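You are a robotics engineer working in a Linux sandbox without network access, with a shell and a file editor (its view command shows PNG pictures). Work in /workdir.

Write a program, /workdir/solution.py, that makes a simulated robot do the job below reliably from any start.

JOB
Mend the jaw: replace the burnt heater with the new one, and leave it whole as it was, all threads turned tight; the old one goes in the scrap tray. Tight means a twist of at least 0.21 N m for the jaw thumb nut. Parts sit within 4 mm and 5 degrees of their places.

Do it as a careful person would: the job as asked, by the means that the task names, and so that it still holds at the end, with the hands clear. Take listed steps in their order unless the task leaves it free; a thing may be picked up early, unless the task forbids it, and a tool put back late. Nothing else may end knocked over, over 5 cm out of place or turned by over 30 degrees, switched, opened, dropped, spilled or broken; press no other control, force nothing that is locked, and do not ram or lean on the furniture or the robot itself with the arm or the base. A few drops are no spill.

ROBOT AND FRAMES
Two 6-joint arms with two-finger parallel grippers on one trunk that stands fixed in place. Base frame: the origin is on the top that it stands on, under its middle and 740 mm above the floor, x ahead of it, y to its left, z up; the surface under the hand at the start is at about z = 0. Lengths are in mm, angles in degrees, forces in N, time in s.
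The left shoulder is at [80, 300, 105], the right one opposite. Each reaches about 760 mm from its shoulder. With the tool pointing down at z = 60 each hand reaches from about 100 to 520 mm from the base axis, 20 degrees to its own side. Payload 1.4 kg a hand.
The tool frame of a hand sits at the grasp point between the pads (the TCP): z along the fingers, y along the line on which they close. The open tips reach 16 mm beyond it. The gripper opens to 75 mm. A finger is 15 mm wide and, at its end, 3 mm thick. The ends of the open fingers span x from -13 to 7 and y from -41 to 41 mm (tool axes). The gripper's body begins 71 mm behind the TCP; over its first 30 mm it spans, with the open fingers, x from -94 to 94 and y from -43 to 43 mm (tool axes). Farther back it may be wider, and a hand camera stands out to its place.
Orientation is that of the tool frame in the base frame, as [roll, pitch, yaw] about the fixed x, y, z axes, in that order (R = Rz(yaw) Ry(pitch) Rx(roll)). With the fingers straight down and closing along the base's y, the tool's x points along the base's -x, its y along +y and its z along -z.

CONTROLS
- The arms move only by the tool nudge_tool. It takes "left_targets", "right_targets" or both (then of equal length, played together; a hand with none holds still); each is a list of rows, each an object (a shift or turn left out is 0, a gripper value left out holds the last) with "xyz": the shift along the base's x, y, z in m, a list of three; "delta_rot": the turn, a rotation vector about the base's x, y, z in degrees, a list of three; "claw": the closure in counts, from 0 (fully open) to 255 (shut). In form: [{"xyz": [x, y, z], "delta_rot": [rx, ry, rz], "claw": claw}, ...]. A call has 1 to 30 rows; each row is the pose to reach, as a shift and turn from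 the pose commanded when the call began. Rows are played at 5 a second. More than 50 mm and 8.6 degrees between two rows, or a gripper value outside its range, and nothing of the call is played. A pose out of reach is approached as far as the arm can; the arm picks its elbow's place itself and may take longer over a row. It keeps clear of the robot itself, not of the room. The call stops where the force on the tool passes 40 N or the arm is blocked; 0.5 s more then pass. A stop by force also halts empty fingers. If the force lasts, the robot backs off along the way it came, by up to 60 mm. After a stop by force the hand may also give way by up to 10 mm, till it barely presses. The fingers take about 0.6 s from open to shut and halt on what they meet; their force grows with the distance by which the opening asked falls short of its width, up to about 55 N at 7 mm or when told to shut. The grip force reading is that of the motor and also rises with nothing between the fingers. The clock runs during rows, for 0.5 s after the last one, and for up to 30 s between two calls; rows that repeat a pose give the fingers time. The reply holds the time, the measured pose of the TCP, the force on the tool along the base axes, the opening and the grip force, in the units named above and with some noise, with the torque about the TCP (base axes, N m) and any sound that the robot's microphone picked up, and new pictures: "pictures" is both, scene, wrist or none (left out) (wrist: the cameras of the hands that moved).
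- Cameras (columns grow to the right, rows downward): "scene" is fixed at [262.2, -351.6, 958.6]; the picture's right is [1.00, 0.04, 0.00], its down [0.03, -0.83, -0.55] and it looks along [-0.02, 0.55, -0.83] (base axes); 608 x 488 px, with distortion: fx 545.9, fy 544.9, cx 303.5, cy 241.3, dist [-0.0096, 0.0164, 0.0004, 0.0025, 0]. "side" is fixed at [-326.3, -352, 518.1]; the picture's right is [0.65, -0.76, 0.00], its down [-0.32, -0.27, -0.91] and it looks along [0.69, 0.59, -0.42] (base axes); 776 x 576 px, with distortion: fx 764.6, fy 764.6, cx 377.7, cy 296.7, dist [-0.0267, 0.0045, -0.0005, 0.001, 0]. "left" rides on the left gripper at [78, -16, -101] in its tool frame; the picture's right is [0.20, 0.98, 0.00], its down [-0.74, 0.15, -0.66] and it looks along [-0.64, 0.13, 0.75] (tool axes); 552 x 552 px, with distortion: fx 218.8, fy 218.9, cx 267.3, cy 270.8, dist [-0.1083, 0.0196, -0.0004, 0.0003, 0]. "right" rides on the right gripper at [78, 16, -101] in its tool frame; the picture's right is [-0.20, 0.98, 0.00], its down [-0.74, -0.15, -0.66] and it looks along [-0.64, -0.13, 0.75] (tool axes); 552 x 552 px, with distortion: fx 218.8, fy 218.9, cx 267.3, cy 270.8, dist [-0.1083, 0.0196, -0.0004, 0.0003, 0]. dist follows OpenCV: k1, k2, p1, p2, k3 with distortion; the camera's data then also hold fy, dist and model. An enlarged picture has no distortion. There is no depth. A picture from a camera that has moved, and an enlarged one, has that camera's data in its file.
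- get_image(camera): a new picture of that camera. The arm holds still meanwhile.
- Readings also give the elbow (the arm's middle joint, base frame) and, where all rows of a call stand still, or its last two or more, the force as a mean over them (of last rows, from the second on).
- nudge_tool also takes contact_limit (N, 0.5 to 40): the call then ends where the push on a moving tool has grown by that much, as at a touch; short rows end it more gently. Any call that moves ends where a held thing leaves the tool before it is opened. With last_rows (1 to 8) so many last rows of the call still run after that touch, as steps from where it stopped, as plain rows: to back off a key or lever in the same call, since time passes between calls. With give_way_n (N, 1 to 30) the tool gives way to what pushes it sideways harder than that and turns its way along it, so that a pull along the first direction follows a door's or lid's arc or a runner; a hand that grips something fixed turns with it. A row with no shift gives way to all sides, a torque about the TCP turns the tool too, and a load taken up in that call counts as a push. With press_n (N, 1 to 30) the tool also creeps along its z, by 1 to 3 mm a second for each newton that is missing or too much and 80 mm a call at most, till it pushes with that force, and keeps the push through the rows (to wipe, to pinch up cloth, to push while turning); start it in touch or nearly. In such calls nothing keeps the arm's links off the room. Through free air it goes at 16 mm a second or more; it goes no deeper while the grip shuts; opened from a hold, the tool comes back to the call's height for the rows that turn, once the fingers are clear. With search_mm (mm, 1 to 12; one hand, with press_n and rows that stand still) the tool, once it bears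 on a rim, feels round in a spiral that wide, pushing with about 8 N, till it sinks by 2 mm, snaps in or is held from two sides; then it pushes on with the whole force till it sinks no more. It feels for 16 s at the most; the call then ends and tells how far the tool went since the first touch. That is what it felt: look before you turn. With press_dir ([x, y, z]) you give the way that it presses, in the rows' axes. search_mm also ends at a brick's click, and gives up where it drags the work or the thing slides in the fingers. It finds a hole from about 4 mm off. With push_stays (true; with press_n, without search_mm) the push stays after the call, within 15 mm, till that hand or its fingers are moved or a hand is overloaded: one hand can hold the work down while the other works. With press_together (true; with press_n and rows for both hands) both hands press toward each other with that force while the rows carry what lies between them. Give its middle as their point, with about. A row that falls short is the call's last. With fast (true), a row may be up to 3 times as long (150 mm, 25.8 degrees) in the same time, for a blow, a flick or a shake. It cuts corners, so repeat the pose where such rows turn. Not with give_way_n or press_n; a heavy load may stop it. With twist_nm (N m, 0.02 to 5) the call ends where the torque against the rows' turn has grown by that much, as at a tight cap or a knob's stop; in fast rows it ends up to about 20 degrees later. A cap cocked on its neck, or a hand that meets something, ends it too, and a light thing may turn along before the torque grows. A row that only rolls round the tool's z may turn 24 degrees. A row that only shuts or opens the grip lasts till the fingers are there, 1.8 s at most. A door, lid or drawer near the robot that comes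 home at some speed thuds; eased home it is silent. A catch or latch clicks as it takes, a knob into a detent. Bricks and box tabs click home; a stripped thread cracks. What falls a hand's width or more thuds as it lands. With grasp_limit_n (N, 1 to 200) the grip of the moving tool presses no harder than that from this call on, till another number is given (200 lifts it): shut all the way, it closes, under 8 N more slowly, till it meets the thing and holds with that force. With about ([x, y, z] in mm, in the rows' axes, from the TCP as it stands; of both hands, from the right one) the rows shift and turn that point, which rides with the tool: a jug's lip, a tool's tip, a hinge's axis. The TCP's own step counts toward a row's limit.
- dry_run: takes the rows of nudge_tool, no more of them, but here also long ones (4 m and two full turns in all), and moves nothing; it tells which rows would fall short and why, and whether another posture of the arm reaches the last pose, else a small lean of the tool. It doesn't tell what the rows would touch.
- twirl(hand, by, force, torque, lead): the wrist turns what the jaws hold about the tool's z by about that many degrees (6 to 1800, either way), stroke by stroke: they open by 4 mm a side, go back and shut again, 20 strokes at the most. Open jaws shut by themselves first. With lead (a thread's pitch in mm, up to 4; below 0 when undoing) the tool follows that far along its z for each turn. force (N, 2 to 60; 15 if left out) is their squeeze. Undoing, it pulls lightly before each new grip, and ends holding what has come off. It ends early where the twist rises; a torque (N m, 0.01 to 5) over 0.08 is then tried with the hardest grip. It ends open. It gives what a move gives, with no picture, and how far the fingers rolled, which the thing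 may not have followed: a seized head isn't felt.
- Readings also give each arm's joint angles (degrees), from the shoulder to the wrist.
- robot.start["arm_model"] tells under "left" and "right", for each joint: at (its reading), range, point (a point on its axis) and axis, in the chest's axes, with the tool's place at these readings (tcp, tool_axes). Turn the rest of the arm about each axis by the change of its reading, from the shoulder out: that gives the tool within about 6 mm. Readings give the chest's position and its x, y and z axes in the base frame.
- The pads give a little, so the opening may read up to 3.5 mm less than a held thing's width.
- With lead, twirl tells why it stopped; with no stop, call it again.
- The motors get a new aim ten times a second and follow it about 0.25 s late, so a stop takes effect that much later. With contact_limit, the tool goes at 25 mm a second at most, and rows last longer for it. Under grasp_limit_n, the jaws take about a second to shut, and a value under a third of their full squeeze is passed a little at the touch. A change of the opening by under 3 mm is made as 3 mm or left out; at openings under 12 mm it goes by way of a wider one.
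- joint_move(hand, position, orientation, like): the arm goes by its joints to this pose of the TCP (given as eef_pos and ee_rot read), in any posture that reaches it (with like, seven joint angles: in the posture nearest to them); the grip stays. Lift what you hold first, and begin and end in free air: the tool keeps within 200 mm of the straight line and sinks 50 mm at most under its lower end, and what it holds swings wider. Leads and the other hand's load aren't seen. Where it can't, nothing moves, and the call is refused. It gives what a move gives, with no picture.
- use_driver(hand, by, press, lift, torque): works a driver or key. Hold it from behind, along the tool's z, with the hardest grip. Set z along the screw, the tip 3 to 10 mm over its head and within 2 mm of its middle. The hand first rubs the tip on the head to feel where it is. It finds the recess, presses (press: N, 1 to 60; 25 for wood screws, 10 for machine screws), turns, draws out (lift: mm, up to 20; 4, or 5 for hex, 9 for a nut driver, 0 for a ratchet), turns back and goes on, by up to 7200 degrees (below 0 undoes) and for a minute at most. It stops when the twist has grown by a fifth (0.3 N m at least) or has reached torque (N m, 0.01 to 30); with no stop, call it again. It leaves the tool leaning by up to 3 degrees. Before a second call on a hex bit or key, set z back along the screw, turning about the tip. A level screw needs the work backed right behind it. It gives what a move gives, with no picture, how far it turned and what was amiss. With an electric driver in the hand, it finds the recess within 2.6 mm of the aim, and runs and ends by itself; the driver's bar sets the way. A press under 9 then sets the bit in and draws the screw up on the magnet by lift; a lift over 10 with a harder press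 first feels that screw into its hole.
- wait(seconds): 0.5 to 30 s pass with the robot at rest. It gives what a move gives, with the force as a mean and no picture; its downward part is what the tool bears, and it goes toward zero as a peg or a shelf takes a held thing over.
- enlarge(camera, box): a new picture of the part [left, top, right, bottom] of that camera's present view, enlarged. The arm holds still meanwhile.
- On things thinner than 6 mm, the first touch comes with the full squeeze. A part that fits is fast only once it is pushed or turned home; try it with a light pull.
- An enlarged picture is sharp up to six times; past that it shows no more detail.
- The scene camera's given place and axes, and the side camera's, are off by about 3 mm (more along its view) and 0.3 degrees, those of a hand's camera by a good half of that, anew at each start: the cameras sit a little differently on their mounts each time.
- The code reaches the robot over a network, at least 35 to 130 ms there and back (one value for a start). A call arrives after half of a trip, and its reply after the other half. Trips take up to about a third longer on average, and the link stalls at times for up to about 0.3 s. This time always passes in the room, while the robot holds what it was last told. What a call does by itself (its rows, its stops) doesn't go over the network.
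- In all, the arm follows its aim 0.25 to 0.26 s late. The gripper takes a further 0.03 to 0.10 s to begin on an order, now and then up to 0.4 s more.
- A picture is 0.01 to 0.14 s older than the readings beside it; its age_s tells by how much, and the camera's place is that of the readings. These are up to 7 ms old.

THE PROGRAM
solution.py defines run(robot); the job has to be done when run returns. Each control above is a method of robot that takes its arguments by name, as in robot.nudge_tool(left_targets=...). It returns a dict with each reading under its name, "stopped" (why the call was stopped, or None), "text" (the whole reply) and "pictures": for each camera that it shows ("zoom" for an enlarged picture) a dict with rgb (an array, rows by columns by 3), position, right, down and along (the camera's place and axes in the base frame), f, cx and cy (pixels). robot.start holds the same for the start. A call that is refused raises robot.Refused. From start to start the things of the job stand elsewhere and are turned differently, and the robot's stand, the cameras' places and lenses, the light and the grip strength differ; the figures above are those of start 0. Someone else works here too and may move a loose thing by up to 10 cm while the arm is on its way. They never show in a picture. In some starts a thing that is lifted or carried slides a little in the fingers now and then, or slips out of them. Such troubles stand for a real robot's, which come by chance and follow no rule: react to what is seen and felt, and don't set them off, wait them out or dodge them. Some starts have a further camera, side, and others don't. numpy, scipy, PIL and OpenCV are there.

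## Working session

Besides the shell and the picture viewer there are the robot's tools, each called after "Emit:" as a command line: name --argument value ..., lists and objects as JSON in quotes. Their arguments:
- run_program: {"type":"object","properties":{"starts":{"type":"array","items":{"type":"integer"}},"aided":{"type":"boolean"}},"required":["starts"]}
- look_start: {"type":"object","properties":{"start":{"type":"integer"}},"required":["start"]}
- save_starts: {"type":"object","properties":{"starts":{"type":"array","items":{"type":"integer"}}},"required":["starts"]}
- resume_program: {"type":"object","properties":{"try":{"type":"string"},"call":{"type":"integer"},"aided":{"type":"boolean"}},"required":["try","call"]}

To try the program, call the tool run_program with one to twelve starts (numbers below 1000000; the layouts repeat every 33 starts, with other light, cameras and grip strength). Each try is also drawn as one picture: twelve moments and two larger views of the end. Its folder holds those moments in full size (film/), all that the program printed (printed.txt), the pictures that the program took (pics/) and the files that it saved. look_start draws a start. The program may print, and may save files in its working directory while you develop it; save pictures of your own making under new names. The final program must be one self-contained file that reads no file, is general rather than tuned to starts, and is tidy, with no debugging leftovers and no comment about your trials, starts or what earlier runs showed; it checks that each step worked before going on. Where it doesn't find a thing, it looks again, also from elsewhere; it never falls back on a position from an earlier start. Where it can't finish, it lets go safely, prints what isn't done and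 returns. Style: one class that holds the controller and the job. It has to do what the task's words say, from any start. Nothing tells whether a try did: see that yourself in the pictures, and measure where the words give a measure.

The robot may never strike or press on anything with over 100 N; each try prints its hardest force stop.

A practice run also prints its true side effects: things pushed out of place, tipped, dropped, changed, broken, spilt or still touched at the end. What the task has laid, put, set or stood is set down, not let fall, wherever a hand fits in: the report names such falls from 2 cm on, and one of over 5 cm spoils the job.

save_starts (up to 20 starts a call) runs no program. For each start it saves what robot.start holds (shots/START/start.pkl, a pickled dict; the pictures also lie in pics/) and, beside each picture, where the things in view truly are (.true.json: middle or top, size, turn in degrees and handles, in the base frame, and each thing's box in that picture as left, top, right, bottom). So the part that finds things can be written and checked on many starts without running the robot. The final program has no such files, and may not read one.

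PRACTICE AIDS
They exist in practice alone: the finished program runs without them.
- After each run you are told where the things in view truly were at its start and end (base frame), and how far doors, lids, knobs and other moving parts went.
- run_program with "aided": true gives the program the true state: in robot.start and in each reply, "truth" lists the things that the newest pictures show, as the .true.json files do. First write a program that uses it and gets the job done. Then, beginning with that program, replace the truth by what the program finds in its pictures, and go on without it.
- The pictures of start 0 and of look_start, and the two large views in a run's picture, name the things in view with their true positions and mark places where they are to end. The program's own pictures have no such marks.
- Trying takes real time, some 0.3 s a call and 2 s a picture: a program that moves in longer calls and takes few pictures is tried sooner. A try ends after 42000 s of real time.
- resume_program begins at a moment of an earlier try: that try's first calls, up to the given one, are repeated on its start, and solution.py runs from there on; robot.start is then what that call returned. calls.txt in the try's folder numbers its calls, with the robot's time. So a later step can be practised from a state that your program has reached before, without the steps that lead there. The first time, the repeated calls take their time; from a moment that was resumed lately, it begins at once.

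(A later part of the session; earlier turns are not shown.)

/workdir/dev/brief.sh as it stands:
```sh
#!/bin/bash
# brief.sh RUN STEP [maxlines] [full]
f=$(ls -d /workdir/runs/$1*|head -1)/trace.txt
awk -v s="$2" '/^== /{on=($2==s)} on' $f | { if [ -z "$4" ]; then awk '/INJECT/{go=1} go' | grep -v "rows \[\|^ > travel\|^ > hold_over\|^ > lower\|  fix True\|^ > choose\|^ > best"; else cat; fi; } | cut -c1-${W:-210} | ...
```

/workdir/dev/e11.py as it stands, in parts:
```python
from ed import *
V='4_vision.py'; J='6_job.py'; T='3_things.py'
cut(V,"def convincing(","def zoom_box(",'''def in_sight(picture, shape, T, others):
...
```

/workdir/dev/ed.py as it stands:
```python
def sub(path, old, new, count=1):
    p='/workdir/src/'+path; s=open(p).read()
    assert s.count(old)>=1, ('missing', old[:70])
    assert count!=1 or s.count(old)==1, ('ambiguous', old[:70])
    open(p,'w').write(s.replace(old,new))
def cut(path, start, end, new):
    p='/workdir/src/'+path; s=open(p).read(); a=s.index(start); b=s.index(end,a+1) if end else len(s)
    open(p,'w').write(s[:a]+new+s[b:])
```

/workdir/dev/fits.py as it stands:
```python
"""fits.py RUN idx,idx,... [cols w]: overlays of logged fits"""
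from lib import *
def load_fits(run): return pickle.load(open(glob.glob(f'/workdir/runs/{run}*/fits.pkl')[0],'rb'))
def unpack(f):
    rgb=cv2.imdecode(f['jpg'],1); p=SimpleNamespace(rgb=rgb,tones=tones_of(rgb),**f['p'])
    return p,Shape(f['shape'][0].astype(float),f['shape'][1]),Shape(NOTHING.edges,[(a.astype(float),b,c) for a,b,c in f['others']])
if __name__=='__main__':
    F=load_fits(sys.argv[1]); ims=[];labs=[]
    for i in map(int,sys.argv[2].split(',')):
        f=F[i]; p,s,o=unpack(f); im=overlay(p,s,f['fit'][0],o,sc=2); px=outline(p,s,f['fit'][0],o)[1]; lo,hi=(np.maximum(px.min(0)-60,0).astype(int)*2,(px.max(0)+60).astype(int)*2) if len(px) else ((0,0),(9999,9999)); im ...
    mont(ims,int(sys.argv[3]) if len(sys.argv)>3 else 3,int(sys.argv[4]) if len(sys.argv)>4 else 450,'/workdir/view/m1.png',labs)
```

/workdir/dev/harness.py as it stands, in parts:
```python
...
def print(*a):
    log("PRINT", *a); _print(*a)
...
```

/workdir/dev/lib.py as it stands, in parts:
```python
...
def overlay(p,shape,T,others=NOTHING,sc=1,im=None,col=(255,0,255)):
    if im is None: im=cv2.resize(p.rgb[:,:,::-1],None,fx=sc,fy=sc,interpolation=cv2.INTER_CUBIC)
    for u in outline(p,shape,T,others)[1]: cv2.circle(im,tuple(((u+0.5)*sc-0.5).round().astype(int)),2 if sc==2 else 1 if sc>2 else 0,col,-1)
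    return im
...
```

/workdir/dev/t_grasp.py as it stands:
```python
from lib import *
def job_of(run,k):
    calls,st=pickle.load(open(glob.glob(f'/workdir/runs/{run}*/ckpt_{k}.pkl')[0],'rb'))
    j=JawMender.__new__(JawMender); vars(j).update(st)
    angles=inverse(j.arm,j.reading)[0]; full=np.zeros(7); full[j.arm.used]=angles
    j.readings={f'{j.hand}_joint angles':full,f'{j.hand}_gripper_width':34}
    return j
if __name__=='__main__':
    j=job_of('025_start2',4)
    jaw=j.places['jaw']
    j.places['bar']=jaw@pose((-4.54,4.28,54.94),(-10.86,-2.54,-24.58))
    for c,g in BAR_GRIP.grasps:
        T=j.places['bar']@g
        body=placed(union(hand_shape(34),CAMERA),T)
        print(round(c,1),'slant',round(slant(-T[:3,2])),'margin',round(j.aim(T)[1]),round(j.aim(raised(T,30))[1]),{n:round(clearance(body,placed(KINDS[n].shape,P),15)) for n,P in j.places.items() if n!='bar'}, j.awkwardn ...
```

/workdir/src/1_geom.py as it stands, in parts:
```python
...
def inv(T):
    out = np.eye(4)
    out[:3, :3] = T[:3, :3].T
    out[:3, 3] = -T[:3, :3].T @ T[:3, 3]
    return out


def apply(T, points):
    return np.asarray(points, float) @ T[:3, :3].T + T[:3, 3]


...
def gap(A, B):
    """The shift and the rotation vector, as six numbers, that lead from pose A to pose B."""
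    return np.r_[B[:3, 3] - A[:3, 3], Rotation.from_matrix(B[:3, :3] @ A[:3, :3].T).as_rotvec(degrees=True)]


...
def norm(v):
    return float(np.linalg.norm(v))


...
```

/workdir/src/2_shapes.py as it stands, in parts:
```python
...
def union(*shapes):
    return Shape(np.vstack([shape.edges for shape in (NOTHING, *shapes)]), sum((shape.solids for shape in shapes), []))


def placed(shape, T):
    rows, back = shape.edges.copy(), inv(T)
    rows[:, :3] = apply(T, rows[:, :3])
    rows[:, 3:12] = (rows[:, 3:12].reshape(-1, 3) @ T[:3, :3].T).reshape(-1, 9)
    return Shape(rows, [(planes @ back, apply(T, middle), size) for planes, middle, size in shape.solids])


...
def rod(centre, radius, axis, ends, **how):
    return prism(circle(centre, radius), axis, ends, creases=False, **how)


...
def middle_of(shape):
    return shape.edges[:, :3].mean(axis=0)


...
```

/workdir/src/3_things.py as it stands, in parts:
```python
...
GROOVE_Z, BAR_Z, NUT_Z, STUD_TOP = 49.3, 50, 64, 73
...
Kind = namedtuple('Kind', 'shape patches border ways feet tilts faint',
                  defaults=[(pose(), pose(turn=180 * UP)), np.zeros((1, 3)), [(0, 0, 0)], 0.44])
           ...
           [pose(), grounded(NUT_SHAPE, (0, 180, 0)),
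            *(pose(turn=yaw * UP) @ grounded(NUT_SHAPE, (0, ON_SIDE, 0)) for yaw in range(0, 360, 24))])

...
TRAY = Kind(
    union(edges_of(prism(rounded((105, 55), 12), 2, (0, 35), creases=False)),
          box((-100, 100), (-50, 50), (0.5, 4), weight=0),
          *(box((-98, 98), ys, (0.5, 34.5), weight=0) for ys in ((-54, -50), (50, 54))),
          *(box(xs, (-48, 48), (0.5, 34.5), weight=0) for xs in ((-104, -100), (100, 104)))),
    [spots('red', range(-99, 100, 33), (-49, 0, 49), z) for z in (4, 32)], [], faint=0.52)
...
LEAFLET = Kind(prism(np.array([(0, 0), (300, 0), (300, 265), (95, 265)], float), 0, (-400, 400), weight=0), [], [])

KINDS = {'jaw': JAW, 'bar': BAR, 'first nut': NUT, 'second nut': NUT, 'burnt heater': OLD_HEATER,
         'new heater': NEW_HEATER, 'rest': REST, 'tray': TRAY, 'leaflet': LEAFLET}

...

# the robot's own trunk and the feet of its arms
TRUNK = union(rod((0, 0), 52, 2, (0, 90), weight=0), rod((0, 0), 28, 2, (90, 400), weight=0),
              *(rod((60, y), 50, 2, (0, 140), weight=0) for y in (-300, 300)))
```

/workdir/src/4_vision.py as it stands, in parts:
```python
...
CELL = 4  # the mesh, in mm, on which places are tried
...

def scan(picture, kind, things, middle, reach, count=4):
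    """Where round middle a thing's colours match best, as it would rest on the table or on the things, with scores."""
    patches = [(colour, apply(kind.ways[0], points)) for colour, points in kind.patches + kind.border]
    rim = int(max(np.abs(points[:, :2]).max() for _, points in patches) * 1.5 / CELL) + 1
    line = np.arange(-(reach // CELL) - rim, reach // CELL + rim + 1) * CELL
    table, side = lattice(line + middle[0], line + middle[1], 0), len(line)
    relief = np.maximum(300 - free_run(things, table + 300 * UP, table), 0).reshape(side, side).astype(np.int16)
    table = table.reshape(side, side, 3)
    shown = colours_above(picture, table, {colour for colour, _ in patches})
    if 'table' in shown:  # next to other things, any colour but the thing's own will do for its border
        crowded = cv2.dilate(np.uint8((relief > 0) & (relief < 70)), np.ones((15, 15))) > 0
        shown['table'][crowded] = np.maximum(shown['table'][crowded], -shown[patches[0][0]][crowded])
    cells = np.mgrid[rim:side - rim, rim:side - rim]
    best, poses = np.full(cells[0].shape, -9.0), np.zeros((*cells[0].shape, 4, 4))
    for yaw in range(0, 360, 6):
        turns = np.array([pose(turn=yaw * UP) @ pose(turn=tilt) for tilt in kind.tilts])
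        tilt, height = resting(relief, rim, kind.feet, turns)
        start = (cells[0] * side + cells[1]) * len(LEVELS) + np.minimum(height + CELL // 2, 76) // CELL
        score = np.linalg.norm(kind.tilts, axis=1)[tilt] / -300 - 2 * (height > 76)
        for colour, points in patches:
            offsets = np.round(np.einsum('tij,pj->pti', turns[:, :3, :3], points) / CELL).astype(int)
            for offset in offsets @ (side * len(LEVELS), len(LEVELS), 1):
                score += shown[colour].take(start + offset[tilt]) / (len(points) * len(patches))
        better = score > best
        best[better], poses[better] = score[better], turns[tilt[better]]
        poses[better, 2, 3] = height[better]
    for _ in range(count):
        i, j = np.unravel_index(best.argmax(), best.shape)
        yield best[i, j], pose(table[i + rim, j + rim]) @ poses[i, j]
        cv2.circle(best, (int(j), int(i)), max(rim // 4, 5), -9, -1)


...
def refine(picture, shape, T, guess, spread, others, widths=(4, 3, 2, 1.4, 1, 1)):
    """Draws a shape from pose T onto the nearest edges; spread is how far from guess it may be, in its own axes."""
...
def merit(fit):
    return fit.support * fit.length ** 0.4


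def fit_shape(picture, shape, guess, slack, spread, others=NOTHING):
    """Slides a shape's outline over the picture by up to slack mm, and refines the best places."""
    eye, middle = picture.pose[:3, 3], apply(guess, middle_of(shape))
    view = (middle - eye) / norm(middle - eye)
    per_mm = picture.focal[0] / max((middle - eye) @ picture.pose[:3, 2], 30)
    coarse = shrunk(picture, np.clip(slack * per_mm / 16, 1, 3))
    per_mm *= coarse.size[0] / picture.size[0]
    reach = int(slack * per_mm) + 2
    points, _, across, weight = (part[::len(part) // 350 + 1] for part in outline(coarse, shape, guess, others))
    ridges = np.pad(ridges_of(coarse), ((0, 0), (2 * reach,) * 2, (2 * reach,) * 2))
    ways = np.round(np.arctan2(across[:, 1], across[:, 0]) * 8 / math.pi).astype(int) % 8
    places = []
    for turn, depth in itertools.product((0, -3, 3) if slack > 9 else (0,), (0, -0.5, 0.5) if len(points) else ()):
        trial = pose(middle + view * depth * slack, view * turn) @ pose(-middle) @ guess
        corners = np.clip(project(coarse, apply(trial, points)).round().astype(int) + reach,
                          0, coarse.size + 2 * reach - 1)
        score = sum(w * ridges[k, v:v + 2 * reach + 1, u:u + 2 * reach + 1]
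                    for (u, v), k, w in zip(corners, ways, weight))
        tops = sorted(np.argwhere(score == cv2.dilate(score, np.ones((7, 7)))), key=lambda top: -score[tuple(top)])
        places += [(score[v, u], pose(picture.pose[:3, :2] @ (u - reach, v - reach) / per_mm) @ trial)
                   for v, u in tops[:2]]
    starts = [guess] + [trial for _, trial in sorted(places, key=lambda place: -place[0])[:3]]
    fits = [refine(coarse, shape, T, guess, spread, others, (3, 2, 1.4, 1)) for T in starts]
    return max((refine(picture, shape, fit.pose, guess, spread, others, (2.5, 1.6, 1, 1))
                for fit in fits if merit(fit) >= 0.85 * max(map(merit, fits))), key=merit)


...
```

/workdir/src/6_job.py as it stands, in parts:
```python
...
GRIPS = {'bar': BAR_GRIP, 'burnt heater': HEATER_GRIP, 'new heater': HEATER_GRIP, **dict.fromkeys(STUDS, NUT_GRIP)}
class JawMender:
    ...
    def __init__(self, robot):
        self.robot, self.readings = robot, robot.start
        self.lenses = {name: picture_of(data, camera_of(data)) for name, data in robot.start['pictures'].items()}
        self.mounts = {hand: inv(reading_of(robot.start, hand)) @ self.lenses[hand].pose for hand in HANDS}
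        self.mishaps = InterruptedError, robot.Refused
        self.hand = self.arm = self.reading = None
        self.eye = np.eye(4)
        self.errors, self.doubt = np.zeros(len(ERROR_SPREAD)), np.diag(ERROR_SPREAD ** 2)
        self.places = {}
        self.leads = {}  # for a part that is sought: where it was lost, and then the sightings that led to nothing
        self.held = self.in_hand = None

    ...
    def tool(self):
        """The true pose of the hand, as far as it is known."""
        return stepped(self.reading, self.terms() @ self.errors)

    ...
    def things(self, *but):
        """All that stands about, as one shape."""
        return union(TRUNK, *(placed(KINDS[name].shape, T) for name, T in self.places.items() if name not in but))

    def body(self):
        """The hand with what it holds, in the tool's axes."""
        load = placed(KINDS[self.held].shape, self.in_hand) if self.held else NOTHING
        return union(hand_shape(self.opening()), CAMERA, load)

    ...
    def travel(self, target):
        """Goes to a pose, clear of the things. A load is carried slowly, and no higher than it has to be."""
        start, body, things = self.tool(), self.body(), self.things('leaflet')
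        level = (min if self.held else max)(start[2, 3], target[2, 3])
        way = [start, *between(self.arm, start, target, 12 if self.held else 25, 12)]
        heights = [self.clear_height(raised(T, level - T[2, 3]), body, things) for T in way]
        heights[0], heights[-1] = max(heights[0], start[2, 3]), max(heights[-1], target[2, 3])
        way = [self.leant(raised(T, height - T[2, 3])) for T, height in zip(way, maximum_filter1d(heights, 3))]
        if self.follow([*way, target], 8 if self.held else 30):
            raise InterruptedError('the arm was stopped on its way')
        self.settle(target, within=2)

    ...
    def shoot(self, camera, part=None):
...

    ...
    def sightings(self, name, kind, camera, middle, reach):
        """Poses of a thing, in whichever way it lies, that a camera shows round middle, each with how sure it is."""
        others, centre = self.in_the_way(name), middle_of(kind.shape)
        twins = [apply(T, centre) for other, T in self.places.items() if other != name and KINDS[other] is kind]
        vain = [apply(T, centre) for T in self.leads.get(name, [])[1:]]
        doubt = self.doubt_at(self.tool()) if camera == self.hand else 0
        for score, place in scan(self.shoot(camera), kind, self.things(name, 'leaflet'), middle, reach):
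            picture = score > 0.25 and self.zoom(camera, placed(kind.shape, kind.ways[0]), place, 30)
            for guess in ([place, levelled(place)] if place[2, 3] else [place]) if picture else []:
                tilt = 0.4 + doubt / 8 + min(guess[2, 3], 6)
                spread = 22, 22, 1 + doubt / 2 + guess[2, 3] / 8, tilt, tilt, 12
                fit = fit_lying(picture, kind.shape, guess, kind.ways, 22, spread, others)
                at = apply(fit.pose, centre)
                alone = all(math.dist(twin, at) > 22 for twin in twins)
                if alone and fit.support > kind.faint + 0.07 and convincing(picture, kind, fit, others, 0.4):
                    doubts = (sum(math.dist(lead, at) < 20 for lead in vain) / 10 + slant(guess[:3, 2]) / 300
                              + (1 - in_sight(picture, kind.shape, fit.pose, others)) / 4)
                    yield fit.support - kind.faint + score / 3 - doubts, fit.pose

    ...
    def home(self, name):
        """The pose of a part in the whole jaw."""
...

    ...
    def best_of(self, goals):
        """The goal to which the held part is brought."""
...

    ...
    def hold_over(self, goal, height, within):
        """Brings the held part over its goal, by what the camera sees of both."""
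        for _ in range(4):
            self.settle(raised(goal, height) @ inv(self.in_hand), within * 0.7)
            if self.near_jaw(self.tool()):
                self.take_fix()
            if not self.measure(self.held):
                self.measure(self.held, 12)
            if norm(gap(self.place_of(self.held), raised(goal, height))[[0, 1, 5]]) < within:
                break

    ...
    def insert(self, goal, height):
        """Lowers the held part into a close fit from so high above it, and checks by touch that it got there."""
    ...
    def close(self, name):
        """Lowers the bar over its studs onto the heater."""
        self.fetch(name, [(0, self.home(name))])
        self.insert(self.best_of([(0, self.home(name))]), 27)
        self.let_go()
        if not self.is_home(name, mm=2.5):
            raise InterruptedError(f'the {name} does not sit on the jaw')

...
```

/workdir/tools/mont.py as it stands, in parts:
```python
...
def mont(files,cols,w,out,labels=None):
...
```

```bash
cd /workdir && cp -r src old/src_027 && cat dev/t_opt.py; df -h /workdir | tail -1; du -sh runs; for s in 27 33 36 39; do echo "== $s"; cat runs/027_start$s/printed.txt | cut -c1-200 | tail -22; done
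```

```text
from fits import *
for run,i in (('027_start33',188),('027_start29',122)):
    f=load_fits(run)[i]; p,s,o=unpack(f)
    a=refine(p,s,f['guess'],f['guess'],f['spread'],o,(2.5,1.6,1,1)); b=Fit(*f['fit'])
    print(run,'from guess',round(a.support,2),round(merit(a),2),gap(f['guess'],a.pose),'chosen',round(b.support,2),round(merit(b),2),gap(f['guess'],b.pose),f['spread'])
F=load_fits('027_start33'); print([(i,round(F[i]['fit'][1],2)) for i in range(0,15)]); print([(i,round(F[i]['fit'][1],2)) for i in range(49,60)])
ims=[];labs=[]
for run,i in (('027_start33',188),('027_start29',122),('027_start33',0),('027_start33',8),('027_start33',49),('027_start33',78)):
    f=load_fits(run)[i]; p,s,o=unpack(f); ims.append(overlay(p,s,f['fit'][0],o,sc=2)); labs.append(f"{run} {i} {f['fit'][1]:.2f}")
mont(ims,3,560,'/workdir/view/m1.png',labs)
/dev/vda        252G   12G   70G  15% /
11G	runs
== 27
leaflet foot 87.99999999999997
the second nut slipped from the fingers
first nut: twist 0.05 N m
first nut: twist 0.06 N m
first nut: twist 0.43 N m
the second nut is not where it was put
the second nut is not where it was
the second nut is not where it was put
the second nut cannot be taken squarely
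the second nut cannot be taken squarely
the second nut cannot be taken squarely
the second nut cannot be taken squarely
the second nut cannot be taken squarely
the second nut cannot be taken squarely
the second nut cannot be taken squarely
The jaw is not mended: too many mishaps with the second nut.
Not done: screw on (second nut)
all done
calls 1444 pics 407 clock 1955.6 real 2143
== 33
leaflet foot 128.0
the first nut is not on its stud
the new heater is not where it was
first nut: twist 0.04 N m
first nut: twist 0.04 N m
first nut: twist -0.01 N m
first nut: twist 0.44 N m
second nut: twist 0.02 N m
second nut: twist 0.07 N m
second nut: twist 0.06 N m
second nut: twist 0.43 N m
The jaw is mended.
all done
calls 888 pics 305 clock 1118.2 real 1438
== 36
leaflet foot 108.00000000000003
the second nut slipped from the fingers
the first nut slipped from the fingers
the first nut lies where the hand cannot take it
the first nut lies where the hand cannot take it
the first nut lies where the hand cannot take it
the first nut lies where the hand cannot take it
the first nut lies where the hand cannot take it
the first nut lies where the hand cannot take it
the first nut lies where the hand cannot take it
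the first nut lies where the hand cannot take it
the first nut lies where the hand cannot take it
The jaw is not mended: too many mishaps with the first nut.
Not done: screw on (first nut)
Not done: screw on (second nut)
all done
calls 1459 pics 808 clock 2448.1 real 3635
== 39
leaflet foot 168.00000000000006
the arm was stopped on its way
first nut: twist 0.04 N m
first nut: twist 0.07 N m
first nut: twist 0.46 N m
second nut: twist 0.02 N m
second nut: twist 0.53 N m
The jaw is mended.
all done
calls 706 pics 194 clock 926.0 real 1100
```

```bash
cd /workdir && cat dev/stats.py; W=230 dev/brief.sh 027_start27 7 150 full | grep -v "rows \[" | head -110
```

```text
import re,glob,sys,collections,numpy as np
D=collections.defaultdict(list)
for pat in sys.argv[1:]:
  for f in glob.glob(f'/workdir/runs/{pat}*/trace.txt'):
    for l in open(f):
        m=re.match(r'\s+measure (.*?) (True|False) \[fit (\d+) sup (\S+) len (\d+) .*?\]\]( like (\S+))?',l)
        if m: D[(m[1].replace('first ','').replace('second ',''),'held' if 'in hand' in l else '')].append((float(m[4]),float(m[7] or -9),int(m[5]),m[2],f.split('/')[3],m[3]))
        m=re.match(r'\s+fix (True|False) \[fit (\d+) sup (\S+) len (\d+)',l)
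        if m: D[('fix','')].append((float(m[3]),1,int(m[4]),m[1],f.split('/')[3],m[2]))
for k,v in sorted(D.items()):
    print(k,len(v),'sup',np.percentile([x[0] for x in v],[0,2,10,50,100]).round(2),'like',np.percentile([x[1] for x in v],[0,2,10,50]).round(2),'len',np.percentile([x[2] for x in v],[0,10,50]))
    print('    low sup',[(x[0],x[1],x[4][:3]+'_'+x[4][9:],x[5]) for x in sorted(v)[:4]]); print('    low like',[(x[0],x[1],x[4][:3]+'_'+x[4][9:],x[5]) for x in sorted(v,key=lambda x:x[1])[:4]])
== 7 persist screw_on first nut
 > fetch first nut
 > pick first nut
 > choose_grasp first nut
 < grasp [ -0.   0.  30.   0. 180.   0.] lean 0.0 0.0s
 > travel
    way z [112 112 112 112 112 112 112 112  70]
  measure first nut True [fit 292 sup 0.59 len 176 d [ 0.32 -0.67 -0.47  0.06  0.41 -1.26]] like 1.00 shows 1.00 J [120.61 -90.84  -0.67   0.05   0.43 136.23] 
  measure first nut True [fit 293 sup 0.59 len 181 d [ 0.13  0.14 -0.43  0.12  0.04  0.48]] like 1.00 shows 1.00 J [120.61 -90.64  -1.09   0.21   0.41 136.71] 
 > lower 0
 < short 0.05
 > insert 7
 > travel
    way z [ 42  42  42  55  65  88 103 103 103 102 102 112 120 120 120]
 > hold_over 19 3
  fix True [fit 294 sup 0.70 len 735 d [ 0.21  0.17  0.34  0.26 -0.01 -0.03]] change [-0.33  0.26 -0.04 -0.18 -0.09  0.02]
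  measure first nut True [fit 295 sup 0.60 len 165 d [-0.77  1.28  0.02  0.19  0.14  0.  ]] like 1.00 shows 0.95 J [ 42.98  21.39  89.85   0.31  -0.12 173.53] in hand [-1.12 -0.14 29.62]
 > hold_over 7 1.2
  fix True [fit 296 sup 0.72 len 716 d [ 0.75 -1.33 -0.13  0.04  0.07 -0.31]] change [-0.72  1.45  0.39  0.07 -0.11  0.28]
  measure first nut True [fit 297 sup 0.57 len 164 d [ 0.02 -0.14  0.13 -0.08  0.17 -0.  ]] like 1.00 shows 0.94 J [ 45.    20.77  79.38   0.03   0.18 173.9 ] in hand [-1.   -0.07 29.49]
 > lower 4
 < short 0.5
 > straddle first nut 105.0
  fix True [fit 298 sup 0.70 len 678 d [-0.82  1.48 -0.11  0.04 -0.02  0.28]] change [ 0.79 -1.58  0.11  0.02 -0.02 -0.27]
  measure first nut True [fit 299 sup 0.64 len 186 d [-0.51  0.64 -1.11 -0.99  1.3   0.27]] like 1.00 shows 0.98 J [ 44.63  20.71  69.57  -0.39  -0.4  -35.33] 
 > straddle first nut 105.0
  fix True [fit 300 sup 0.70 len 683 d [-0.3   0.63  0.14  0.13 -0.01  0.05]] change [ 0.12 -0.37 -0.21 -0.08 -0.03 -0.04]
  measure first nut True [fit 301 sup 0.65 len 186 d [-1.02  1.75  0.4  -1.13  1.08  0.47]] like 1.00 shows 0.98 J [ 44.82  20.74  69.13  -0.35   0.65 144.29] 
 > straddle first nut 105.0
  fix True [fit 302 sup 0.69 len 686 d [ 0.33 -0.58 -0.16  0.01 -0.04 -0.07]] change [-0.81  1.03 -0.08 -0.11  0.03  0.38]
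  measure first nut True [fit 303 sup 0.64 len 186 d [-0.61  1.12  0.25 -0.56  0.48  0.09]] like 1.00 shows 0.98 J [ 44.82  20.57  68.42  -0.47   0.58 144.45] 
 > straddle first nut 105.0
  fix True [fit 304 sup 0.69 len 685 d [ 0.56 -1.16  0.03  0.13 -0.05 -0.18]] change [ 0.35  1.45  0.97  0.15 -0.09  0.26]
  measure first nut True [fit 305 sup 0.62 len 186 d [ 0.35 -0.13 -0.38  0.3   0.21  0.81]] like 1.00 shows 0.98 J [ 44.75  20.76  67.62  -0.17   0.21 144.82] 
 > straddle first nut 105.0
  fix True [fit 306 sup 0.68 len 680 d [-0.34  0.92  0.26  0.07 -0.04  0.13]] change [ 0.13 -0.99 -0.39  0.    0.01 -0.12]
  measure first nut True [fit 307 sup 0.64 len 184 d [ 0.7  -2.01 -0.11 -0.06  0.52  0.24]] like 1.00 shows 0.98 J [ 44.72  20.73  66.93  -0.44   0.53 145.02] 
 > straddle first nut 105.0
  fix True [fit 308 sup 0.68 len 681 d [-0.27  0.43  0.16  0.09 -0.    0.03]] change [ 0.33 -0.36  0.   -0.03 -0.03 -0.02]
  measure first nut True [fit 309 sup 0.62 len 186 d [ 0.02  0.64 -0.05  0.96  0.83 -0.91]] like 1.00 shows 0.98 J [ 44.75  20.68  66.29  -0.01   0.76 142.43] 
 > straddle first nut 105.0
  fix True [fit 310 sup 0.70 len 682 d [-0.28  0.45 -0.12 -0.04 -0.04  0.13]] change [ 0.14  0.1   0.18  0.06  0.01 -0.1 ]
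  measure first nut True [fit 311 sup 0.62 len 186 d [-0.42  2.16  0.08 -0.04  0.1  -0.14]] like 1.00 shows 0.97 J [ 44.81  20.76  65.64  -0.14   0.63 144.2 ] 
 > straddle first nut 105.0
  fix True [fit 312 sup 0.69 len 685 d [ 0.2   0.19 -0.08  0.07 -0.08  0.04]] change [-0.24 -0.1   0.04 -0.04  0.04 -0.01]
  measure first nut True [fit 313 sup 0.62 len 185 d [-0.05  1.02  0.26 -0.35  0.39  1.  ]] like 1.00 shows 0.97 J [ 44.78  20.66  64.87  -0.04   0.75 144.54] 
 > tighten first nut
PRINT first nut: twist 0.05 N m
 > straddle first nut 105.0
  fix True [fit 314 sup 0.69 len 685 d [-0.24 -0.18 -0.05 -0.    0.07 -0.01]] change [ 0.07  0.51  0.32  0.03 -0.08  0.03]
  measure first nut True [fit 315 sup 0.58 len 171 d [-0.21  1.02 -0.41  0.05  0.52  1.27]] like 1.00 shows 0.96 J [ 44.92  20.3   64.21  -0.52   1.36 167.59] 
 > tighten first nut
PRINT first nut: twist 0.06 N m
 > straddle first nut 105.0
  fix True [fit 316 sup 0.69 len 686 d [ 1.2  -1.04  0.02  0.1  -0.15 -0.27]] change [-0.9   1.21 -0.05 -0.12  0.05  0.24]
  measure first nut True [fit 317 sup 0.59 len 166 d [-0.04  1.04 -0.19  2.02  0.72 -1.71]] like 1.00 shows 0.92 J [ 44.98  20.53  63.53  -0.8    0.73 163.89] 
 > tighten first nut
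PRINT first nut: twist 0.43 N m
```

```bash
cd /workdir/dev && cat > t_prior.py <<'E'
from fits import *
import re
out=[]
for d in sorted(glob.glob('/workdir/runs/027_*')):
    run=d.split('/')[-1]; F=load_fits(run)
    for i,f in enumerate(F):
        if f['slack']>15 or f['fit'][1]<0.4: continue
        mid=f['shape'][0][:,:3].mean(0)
        shift=norm(apply(f['fit'][0],mid)-apply(f['guess'],mid))
        if shift<3: continue
        p,s,o=unpack(f)
        a=refine(p,s,f['guess'],f['guess'],f['spread'],o,(3,2,1.4,1)); a=refine(p,s,a.pose,f['guess'],f['spread'],o,(2.5,1.6,1,1))
        b=refine(p,s,f['fit'][0],f['guess'],f['spread'],o,(1,1))
        sa=norm(apply(a.pose,mid)-apply(f['guess'],mid)); ab=norm(apply(a.pose,mid)-apply(b.pose,mid))
        if ab>1.5 and merit(a)>0.8*merit(b): print(run,i,f['tag'],'slack',f['slack'],f'chosen shift {shift:.1f} merit {merit(b):.2f} sup {b.support:.2f}| guess shift {sa:.1f} merit {merit(a):.2f} sup {a.support:.2f} ratio {merit(a)/merit(b):.3f} apart {ab:.1f}',flush=True)
    print(run,'done',len(F),flush=True)
E
timeout 570 python3 t_prior.py
```

```text
027_start27 341 second nut slack 4 chosen shift 3.3 merit 3.60 sup 0.43| guess shift 0.5 merit 3.89 sup 0.47 ratio 1.081 apart 3.4
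027_start27 1587 second nut slack 5 chosen shift 3.7 merit 3.84 sup 0.47| guess shift 3.5 merit 3.31 sup 0.40 ratio 0.860 apart 6.7
027_start27 1622 second nut slack 8 chosen shift 3.0 merit 4.69 sup 0.57| guess shift 3.2 merit 3.81 sup 0.46 ratio 0.811 apart 3.0
027_start27 1657 second nut slack 8 chosen shift 4.7 merit 3.82 sup 0.46| guess shift 1.7 merit 3.98 sup 0.48 ratio 1.042 apart 3.6
027_start27 done 1730
027_start28 done 243
027_start29 82 bar slack 15 chosen shift 6.9 merit 7.82 sup 0.78| guess shift 0.1 merit 7.75 sup 0.75 ratio 0.992 apart 6.8
027_start29 95 tray slack 8 chosen shift 5.3 merit 7.61 sup 0.87| guess shift 1.4 merit 7.57 sup 0.86 ratio 0.995 apart 4.7
027_start29 122 bar slack 8 chosen shift 5.3 merit 7.09 sup 0.67| guess shift 3.0 merit 6.55 sup 0.63 ratio 0.924 apart 5.1
027_start29 131 bar slack 15 chosen shift 3.3 merit 7.65 sup 0.74| guess shift 3.2 merit 6.59 sup 0.63 ratio 0.861 apart 5.1
027_start29 done 198
027_start30 261 second nut slack 4 chosen shift 4.0 merit 5.06 sup 0.68| guess shift 5.2 merit 5.05 sup 0.72 ratio 0.997 apart 1.9
027_start30 done 294
027_start31 147 tray slack 8 chosen shift 4.3 merit 7.97 sup 0.78| guess shift 1.0 merit 7.76 sup 0.82 ratio 0.973 apart 4.6
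027_start31 done 222
027_start32 227 second nut slack 8 chosen shift 3.0 merit 4.20 sup 0.55| guess shift 1.1 merit 4.52 sup 0.57 ratio 1.076 apart 2.7
027_start32 230 second nut slack 8 chosen shift 3.1 merit 4.29 sup 0.54| guess shift 0.5 merit 4.27 sup 0.54 ratio 0.995 apart 3.0
027_start32 245 burnt heater slack 8 chosen shift 3.8 merit 4.12 sup 0.43| guess shift 1.3 merit 3.37 sup 0.35 ratio 0.818 apart 3.4
027_start32 done 323
027_start33 188 fix slack 6 chosen shift 4.8 merit 9.62 sup 0.78| guess shift 0.3 merit 9.55 sup 0.82 ratio 0.993 apart 4.9
027_start33 done 992
027_start35 done 216
027_start36 62 second nut slack 8 chosen shift 3.4 merit 3.64 sup 0.47| guess shift 1.0 merit 4.07 sup 0.53 ratio 1.119 apart 2.4
027_start36 250 tray slack 8 chosen shift 3.2 merit 7.88 sup 0.89| guess shift 1.5 merit 7.75 sup 0.88 ratio 0.983 apart 3.7
027_start36 done 11897
027_start37 161 tray slack 8 chosen shift 4.2 merit 6.47 sup 0.76| guess shift 4.1 merit 6.42 sup 0.75 ratio 0.993 apart 2.8
027_start37 done 242
027_start38 131 bar slack 15 chosen shift 4.9 merit 7.95 sup 0.75| guess shift 0.2 merit 7.95 sup 0.76 ratio 1.000 apart 4.8
027_start38 133 bar slack 4 chosen shift 4.7 merit 7.97 sup 0.76| guess shift 0.7 merit 6.96 sup 0.65 ratio 0.873 apart 4.9
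027_start38 181 burnt heater slack 5 chosen shift 3.2 merit 5.67 sup 0.70| guess shift 0.9 merit 5.06 sup 0.62 ratio 0.892 apart 2.3
027_start38 done 260
027_start39 133 tray slack 8 chosen shift 6.5 merit 7.23 sup 0.86| guess shift 6.5 merit 6.75 sup 0.81 ratio 0.933 apart 2.8
027_start39 done 211
```

```bash
cd /workdir/dev && cat > t_v.py <<'E'
from fits import *
ims=[];labs=[]
for a in sys.argv[1].split(','):
    run,i=a.split(':'); i=int(i)
    f=load_fits(run)[i]; p,s,o=unpack(f); im=overlay(p,s,f['guess'],o,sc=2,col=(0,255,255)); ims.append(overlay(p,s,f['fit'][0],o,sc=2,im=im)); labs.append(f"{run} {i} {f['fit'][1]:.2f}")
mont(ims,int(sys.argv[2]),int(sys.argv[3]),'/workdir/view/m1.png',labs)
E
python3 t_v.py 027_start29:82,027_start29:122,027_start38:131,027_start38:133 2 800; W=250 ./brief.sh 027_start29 6 60 full | grep -v "rows \["
```

```text
== 6 persist close bar
 > fetch bar
 > pick bar
 > choose_grasp bar
 < grasp [   0.    -0.    31.5 -180.     0.     0. ] lean 0.0 0.1s
 > travel
    way z [89 89 89 89 89 89 89 89 89 89 71]
  measure bar False [fit 106 sup 0.14 len 307 d [10.63  3.18  0.08 -0.01 -0.02 -0.61]] like 0.20 shows 0.81 J [  -0.37 -167.4    -0.13   -0.37   -0.19  -89.97] 
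PRINT the bar is not where it was
 > recover bar 1
 > seek bar 1
 > find bar 320
 > travel
    way z [159 159 159 159 159]
  fix True [fit 107 sup 0.69 len 652 d [ 0.01 -3.19 -3.7  -0.29  0.38 -0.32]] change [-0.58  1.51  1.87  0.45 -0.43  0.35]
   picture right 386
    scan 0.97 J[ -26. -204.   11.] yaw -93 slant 0 fit# 108 4.4s
     cand True fit 108 sup 0.83 len 319 like 1.00 shows 0.99 J[ -30. -210.   12.] yaw -90 slant 0
     rank 0.65
 < found J[ -30. -210.   12.] yaw -90 slant 0
 > fetch bar
 > pick bar
 > choose_grasp bar
 < grasp [ -3.08   0.    30.96 177.27  -0.    31.26] lean 19.999999999999993 0.3s
 > travel
    way z [161 161 161 161 161 161  73]
  measure bar True [fit 109 sup 0.84 len 276 d [-2.21 -0.49 -0.17 -0.25  0.22  0.02]] like 1.00 shows 0.84 J [ -31.52 -211.98    1.7    -0.16   -0.66  -89.96] 
  measure bar True [fit 110 sup 0.84 len 282 d [ 0.17  0.14 -0.17 -0.23  0.2  -0.02]] like 1.00 shows 0.76 J [ -31.49 -211.76    1.53   -0.39   -0.92  -89.97] 
 > lower 0
 < short 0.23
 > best_of
 < goal J[ 0. -0. 61.] yaw 0 slant 0
 > insert 27
 > travel
    way z [112 112  43  43  43  54  54  54  88 111 111 111 111 112 112 112 112 100 114 114 114]
PRINT the arm was stopped on its way
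 > recover bar 2
 > park bar
 > best_of
```

View /workdir/view/m1.png

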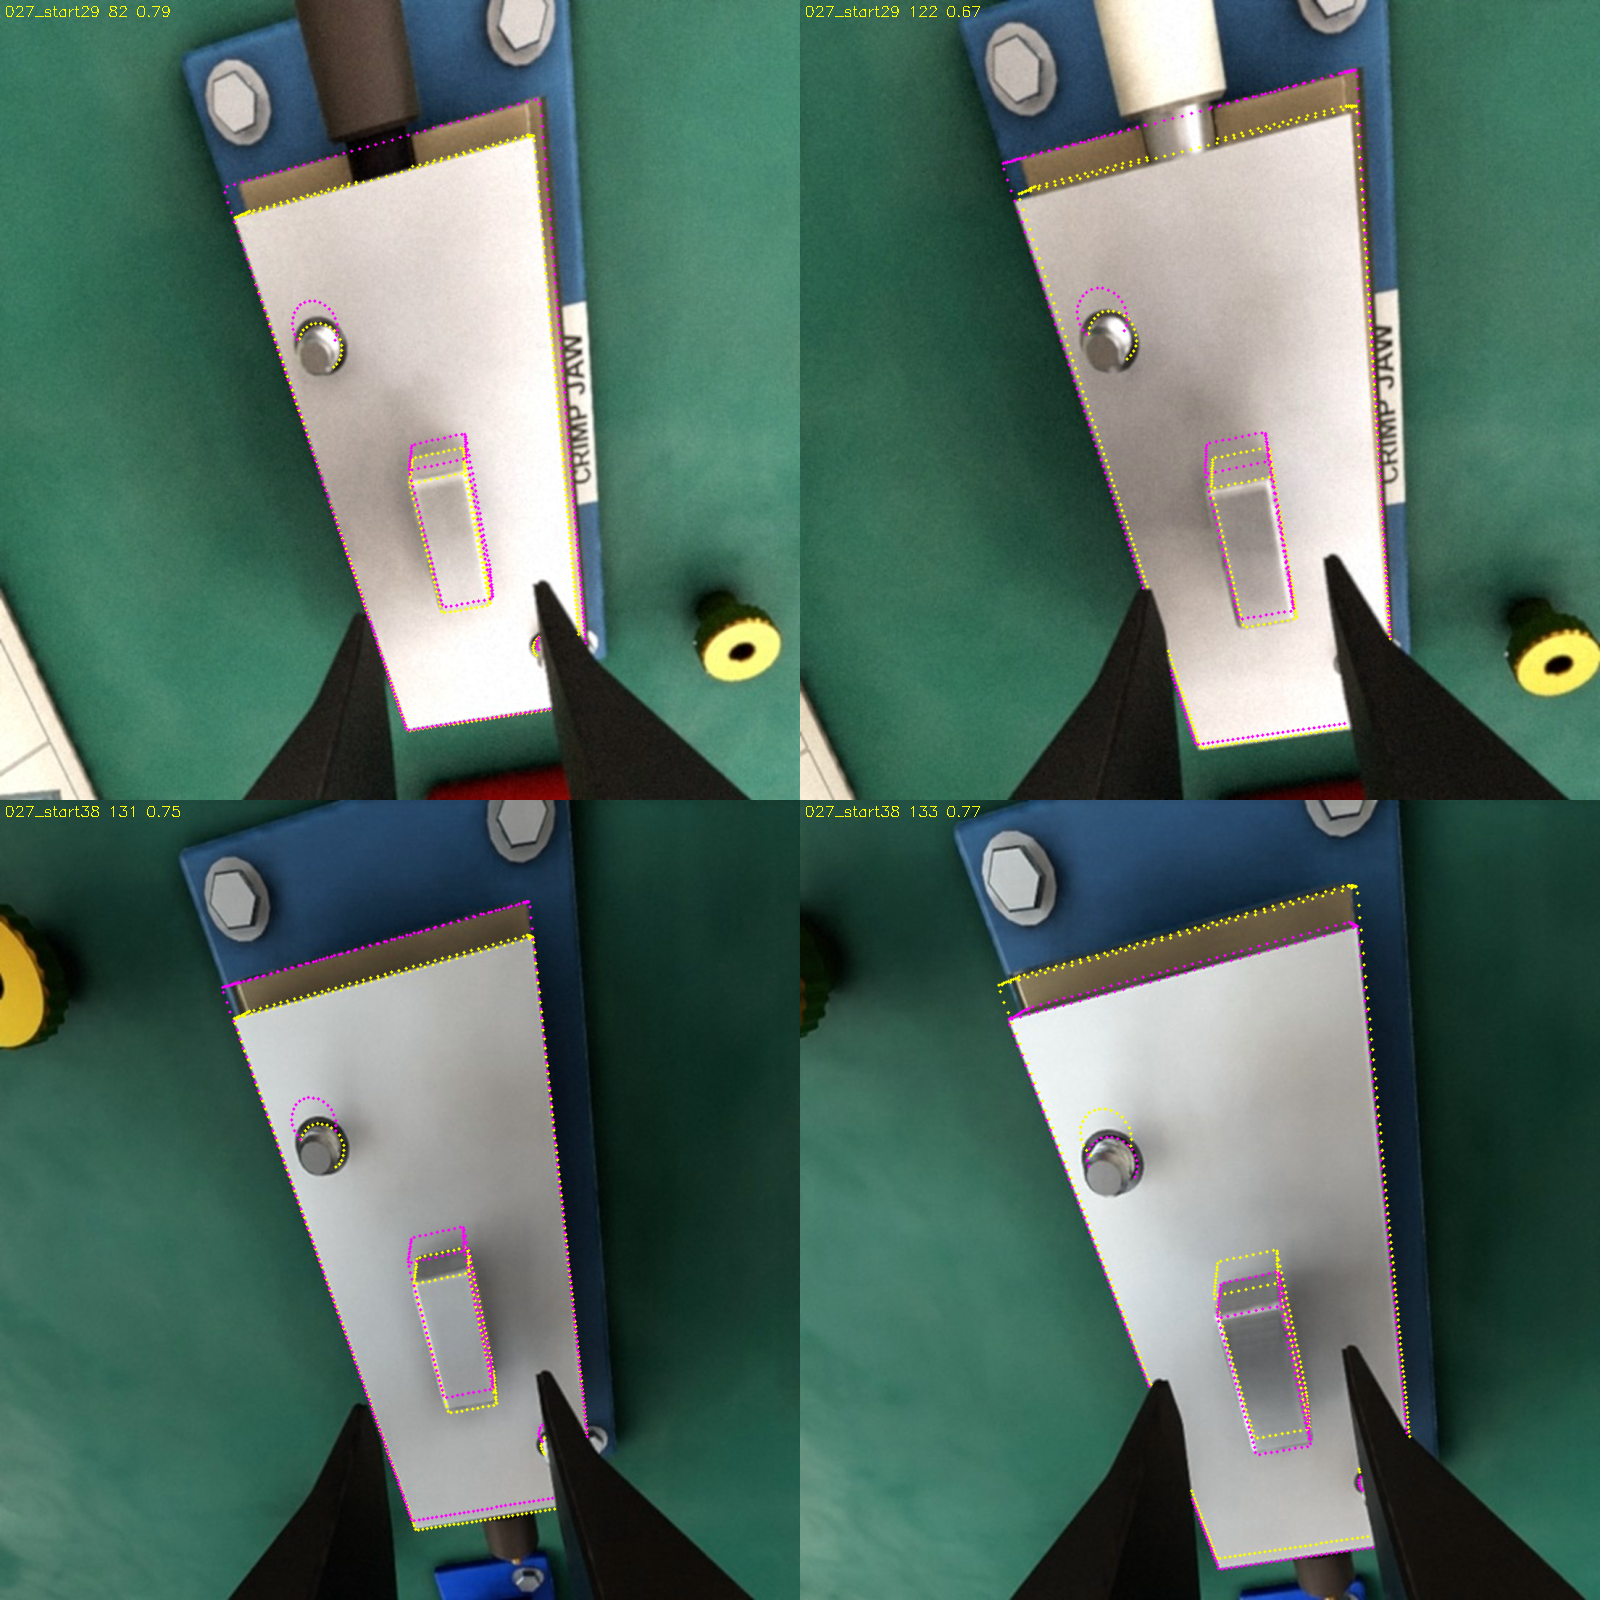

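```bash
cd /workdir/dev && cat > e12.py <<'E'
from ed import *
# prior
sub('4_vision.py',"""    return max((refine(picture, shape, fit.pose, guess, spread, others, (2.5, 1.6, 1, 1))
                for fit in fits if merit(fit) >= 0.85 * max(map(merit, fits))), key=merit)
""","""    fits = [refine(picture, shape, fit.pose, guess, spread, others, (2.5, 1.6, 1, 1))
            for fit in fits if merit(fit) >= 0.8 * max(map(merit, fits))]
    return max(fits, key=lambda fit: merit(fit) * (1 - 0.12 * norm(apply(fit.pose, middle_of(shape)) - middle) / slack))
""")
sub('4_vision.py','''    """Slides a shape's outline over the picture by up to slack mm, and refines the best places."""''',
 '''    """Slides a shape's outline over the picture by up to slack mm; of about equal fits it takes the nearest."""''')
sub('4_vision.py',"def scan(picture, kind, things, middle, reach, count=4):","def scan(picture, kind, things, middle, reach, highest):")
sub('4_vision.py',"np.minimum(height + CELL // 2, 76) // CELL","np.minimum(height + CELL // 2, highest) // CELL")
sub('4_vision.py',"- 2 * (height > 76)","- 2 * (height > highest)")
sub('4_vision.py',"    for _ in range(count):\n        i, j = np.unravel","    for _ in range(4):\n        i, j = np.unravel")
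sub('6_job.py',"""        for score, place in scan(self.shoot(camera), kind, self.things(name, 'leaflet'), middle, reach):
""","""        highest = STUD_TOP + 3 if name in GRIPS else 0
        for score, place in scan(self.shoot(camera), kind, self.things(name, 'leaflet'), middle, reach, highest):
""")
sub('3_things.py',"""# the robot's own trunk and the feet of its arms
TRUNK = union(rod((0, 0), 52, 2, (0, 90), weight=0), rod((0, 0), 28, 2, (90, 400), weight=0),
              *(rod((60, y), 50, 2, (0, 140), weight=0) for y in (-300, 300)))
""","""# the feet of the robot's own trunk and arms
FEET = union(rod((0, 0), 52, 2, (0, 90), weight=0), *(rod((60, y), 50, 2, (0, 140), weight=0) for y in (-300, 300)))
""")
sub('3_things.py',"'tray': TRAY, 'leaflet': LEAFLET}","'tray': TRAY, 'leaflet': LEAFLET, 'robot': ROBOT}")
sub('3_things.py',"""
# the feet of the robot's own trunk and arms
FEET = union(rod((0, 0), 52, 2, (0, 90), weight=0), *(rod((60, y), 50, 2, (0, 140), weight=0) for y in (-300, 300)))
""","")
sub('3_things.py',"""KINDS = {""","""# the feet of the robot's own trunk and arms
ROBOT = Kind(union(rod((0, 0), 52, 2, (0, 90), weight=0),
                   *(rod((60, y), 50, 2, (0, 140), weight=0) for y in (-300, 300))), [], [])

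KINDS = {""")
sub('6_job.py',"        self.places = {}\n","        self.places = {'robot': np.eye(4)}\n")
sub('6_job.py',"union(TRUNK, *(placed(","union(*(placed(")
sub('6_job.py',"start, body, things = self.tool(), self.body(), self.things('leaflet')","start, body, things = self.tool(), self.body(), self.things('leaflet', 'robot')")
sub('6_job.py',"""        self.insert(self.best_of([(0, self.home(name))]), 27)
""","""        self.insert(self.best_of([(0, self.home(name))]), 27)
        self.in_hand = inv(self.tool()) @ self.home(name)
""")
sub('3_things.py',"""for yaw in range(0, 360, 24))])""","""for yaw in range(0, 360, 24))],
           faint=0.41)""")
E
python3 e12.py; sed -i 's/j=JawMender.__new__(JawMender); vars(j).update(st)/j=JawMender.__new__(JawMender); vars(j).update(st); j.places["robot"]=np.eye(4)/' t_grasp.py
cat > t_p2.py <<'E'
from fits import *
from t_grasp import job_of
for run,i in (('027_start29',82),('027_start29',122),('027_start38',131),('027_start38',133),('027_start33',188)):
    f=load_fits(run)[i]; p,s,o=unpack(f); j=job_of(run,5)
    g=f['guess'] if f['tag']=='fix' else j.home('bar')
    a=fit_shape(p,s,g,f['slack'],f['spread'],o); print(run,i,round(a.support,2),round(merit(a),2),gap(g,a.pose))
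E
python3 t_p2.py; W=250 ./brief.sh 027_start29 6 100 full | sed -n 20,60p
```

```text
027_start29 82 0.75 7.75 [ 0.06  0.01  0.03  0.01 -0.04 -0.01]
027_start29 122 0.65 6.74 [-0.02  0.4  -0.11 -0.02 -0.08  0.34]
027_start38 131 0.76 7.95 [-0.19  0.06 -0.09  0.05  0.06 -0.03]
027_start38 133 0.76 7.97 [-0.58 -0.24  0.34  0.02  0.   -0.06]
027_start33 188 0.82 9.55 [-0.08 -0.36  0.08 -0.07 -0.03 -0.06]
    10 rows [ 11.95  13.3   66.84  -0.06  -0.38 -28.29]   -> #381 t480.0 J[  -0.83 -150.26  161.62] z[-0.4  -0.45] yaw 62.4 F[-1.1, -0.1, -0.5] Tz -0.01 w33.6 g0.0
    1 rows [ 0.55 -0.12 -2.65  0.04 -0.61 -0.28]   -> #382 t480.8 J[  -0.43 -149.61  159.27] z[0.16 0.37] yaw 62.0 F[2.0, 0.7, 0.8] Tz -0.01 w33.6 g0.0
  fix True [fit 107 sup 0.69 len 652 d [ 0.01 -3.19 -3.7  -0.29  0.38 -0.32]] change [-0.58  1.51  1.87  0.45 -0.43  0.35]
   picture right 386
    scan 0.97 J[ -26. -204.   11.] yaw -93 slant 0 fit# 108 4.4s
     cand True fit 108 sup 0.83 len 319 like 1.00 shows 0.99 J[ -30. -210.   12.] yaw -90 slant 0
     rank 0.65
 < found J[ -30. -210.   12.] yaw -90 slant 0
 > fetch bar
 > pick bar
 > choose_grasp bar
 < grasp [ -3.08   0.    30.96 177.27  -0.    31.26] lean 19.999999999999993 0.3s
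    1 rows [0. 0. 0. 0. 0. 0.] claw 34  -> #389 t489.3 J[  -1.91 -149.1   161.03] z[0.13 0.99] yaw 62.3 F[0.4, 0.1, 0.6] Tz 0.03 w33.6 g0.0
 > travel
    way z [161 161 161 161 161 161  73]
    15 rows [-60.38 -21.81 -86.81 -11.41  18.23  27.45]   -> #390 t493.0 J[ -31.46 -207.1    75.85] z[  0.5  -19.63] yaw 89.5 F[-0.1, -0.7, 0.3] Tz 0.0 w33.6 g0.1
    1 rows [ 0.72 -0.4  -3.02  0.19  0.43  0.5 ]   -> #391 t493.8 J[ -30.03 -207.27   71.24] z[  0.16 -19.79] yaw -270.0 F[0.3, 1.2, 0.1] Tz 0.01 w33.6 g0.1
  measure bar True [fit 109 sup 0.84 len 276 d [-2.21 -0.49 -0.17 -0.25  0.22  0.02]] like 1.00 shows 0.84 J [ -31.52 -211.98    1.7    -0.16   -0.66  -89.96] 
    2 rows [ -2.07   0.41 -20.63  -0.27   0.19   0.  ]   -> #394 t496.0 J[ -32.39 -206.64   51.04] z[  0.33 -20.15] yaw -269.5 F[0.2, -0.2, 1.6] Tz 0.01 w33.6 g0.2
    1 rows [-0.97 -1.79 -0.43 -0.06 -0.16 -0.46]   -> #395 t496.8 J[ -31.59 -208.71   50.22] z[  0.09 -20.43] yaw -269.9 F[0.5, 0.3, 0.2] Tz 0.0 w33.6 g0.1
  measure bar True [fit 110 sup 0.84 len 282 d [ 0.17  0.14 -0.17 -0.23  0.2  -0.02]] like 1.00 shows 0.76 J [ -31.49 -211.76    1.53   -0.39   -0.92  -89.97] 
    1 rows [ 0.35  0.46 -5.79 -0.16 -0.22 -0.04]   -> #398 t498.8 J[ -31.94 -209.67   44.38] z[  0.19 -19.96] yaw 89.8 F[0.5, 0.1, 0.2] Tz -0.04 w33.6 g0.1
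    1 rows [ 1.15  0.86  0.11 -0.37  0.27  0.19]   -> #399 t499.6 J[ -32.02 -207.89   43.23] z[  0.15 -20.42] yaw -270.0 F[-0.6, 0.8, -0.8] Tz 0.03 w33.6 g0.1
    1 rows [-0.05 -0.44  1.21 -0.09 -0.16  0.03]   -> #400 t500.3 J[ -31.89 -207.6    43.65] z[  0.35 -20.24] yaw -269.9 F[0.0, 0.0, -0.9] Tz -0.01 w33.6 g0.2
 > lower 0
    6 rows [ -0.26  -0.57 -11.22  -0.11   0.13  -0.05]  {'contact_limit': 6} -> #401 t502.1 J[ -31.68 -208.28   34.46] z[  0.38 -20.32] yaw 89.9 F[0.5, -0.4, 0.1] Tz 0.05 w33.6 g0.1
    2 rows [ 0.04  0.03 -2.02  0.03  0.12  0.12]  {'contact_limit': 6} -> #402 t503.0 J[ -31.54 -208.42   32.67] z[  0.38 -20.32] yaw 89.9 F[0.1, 0.1, 0.4] Tz 0.01 w33.6 g0.0
 < short 0.23
    1 rows [0. 0. 0. 0. 0. 0.] claw 0 {'grasp_limit_n': 50} -> #403 t504.6 J[ -31.25 -208.71   31.73] z[  0.28 -20.69] yaw 89.9 F[-0.8, -0.1, 0.1] Tz 0.03 w13.9 g48.3
    3 rows [-0.12  0.04 16.03  0.01 -0.02  0.  ]   -> #404 t505.7 J[ -29.66 -202.18   42.54] z[  0.77 -19.12] yaw 89.9 F[1.5, 0.0, -3.5] Tz -0.02 w13.9 g48.1
 > best_of
 < goal J[ 0. -0. 61.] yaw 0 slant 0
 > insert 27
 > travel
    way z [112 112  43  43  43  54  54  54  88 111 111 111 111 112 112 112 112 100 114 114 114]
    30 rows [60.05 45.   11.18 -0.14  0.2   0.02]   -> #405 t513.1 J[ -17.71 -126.95   54.46] z[  0.74 -18.79] yaw -269.7 F[-1.3, -0.3, -3.5] Tz 0.0 w13.9 g48.3
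    30 rows [ 97.72  74.39  57.15   6.12 -11.55  -0.31]   -> #406 t518.3 J[ -6.86 -40.27 112.51] z[  3.12 -11.51] yaw 89.7 F[-1.2, -0.6, -3.4] Tz 0.0 w13.9 g49.0 right hand out of reach, approached as far as the arm can: row 23 (row 23: joint 4 at it
PRINT the arm was stopped on its way
 > recover bar 2
 > park bar
 > best_of
```

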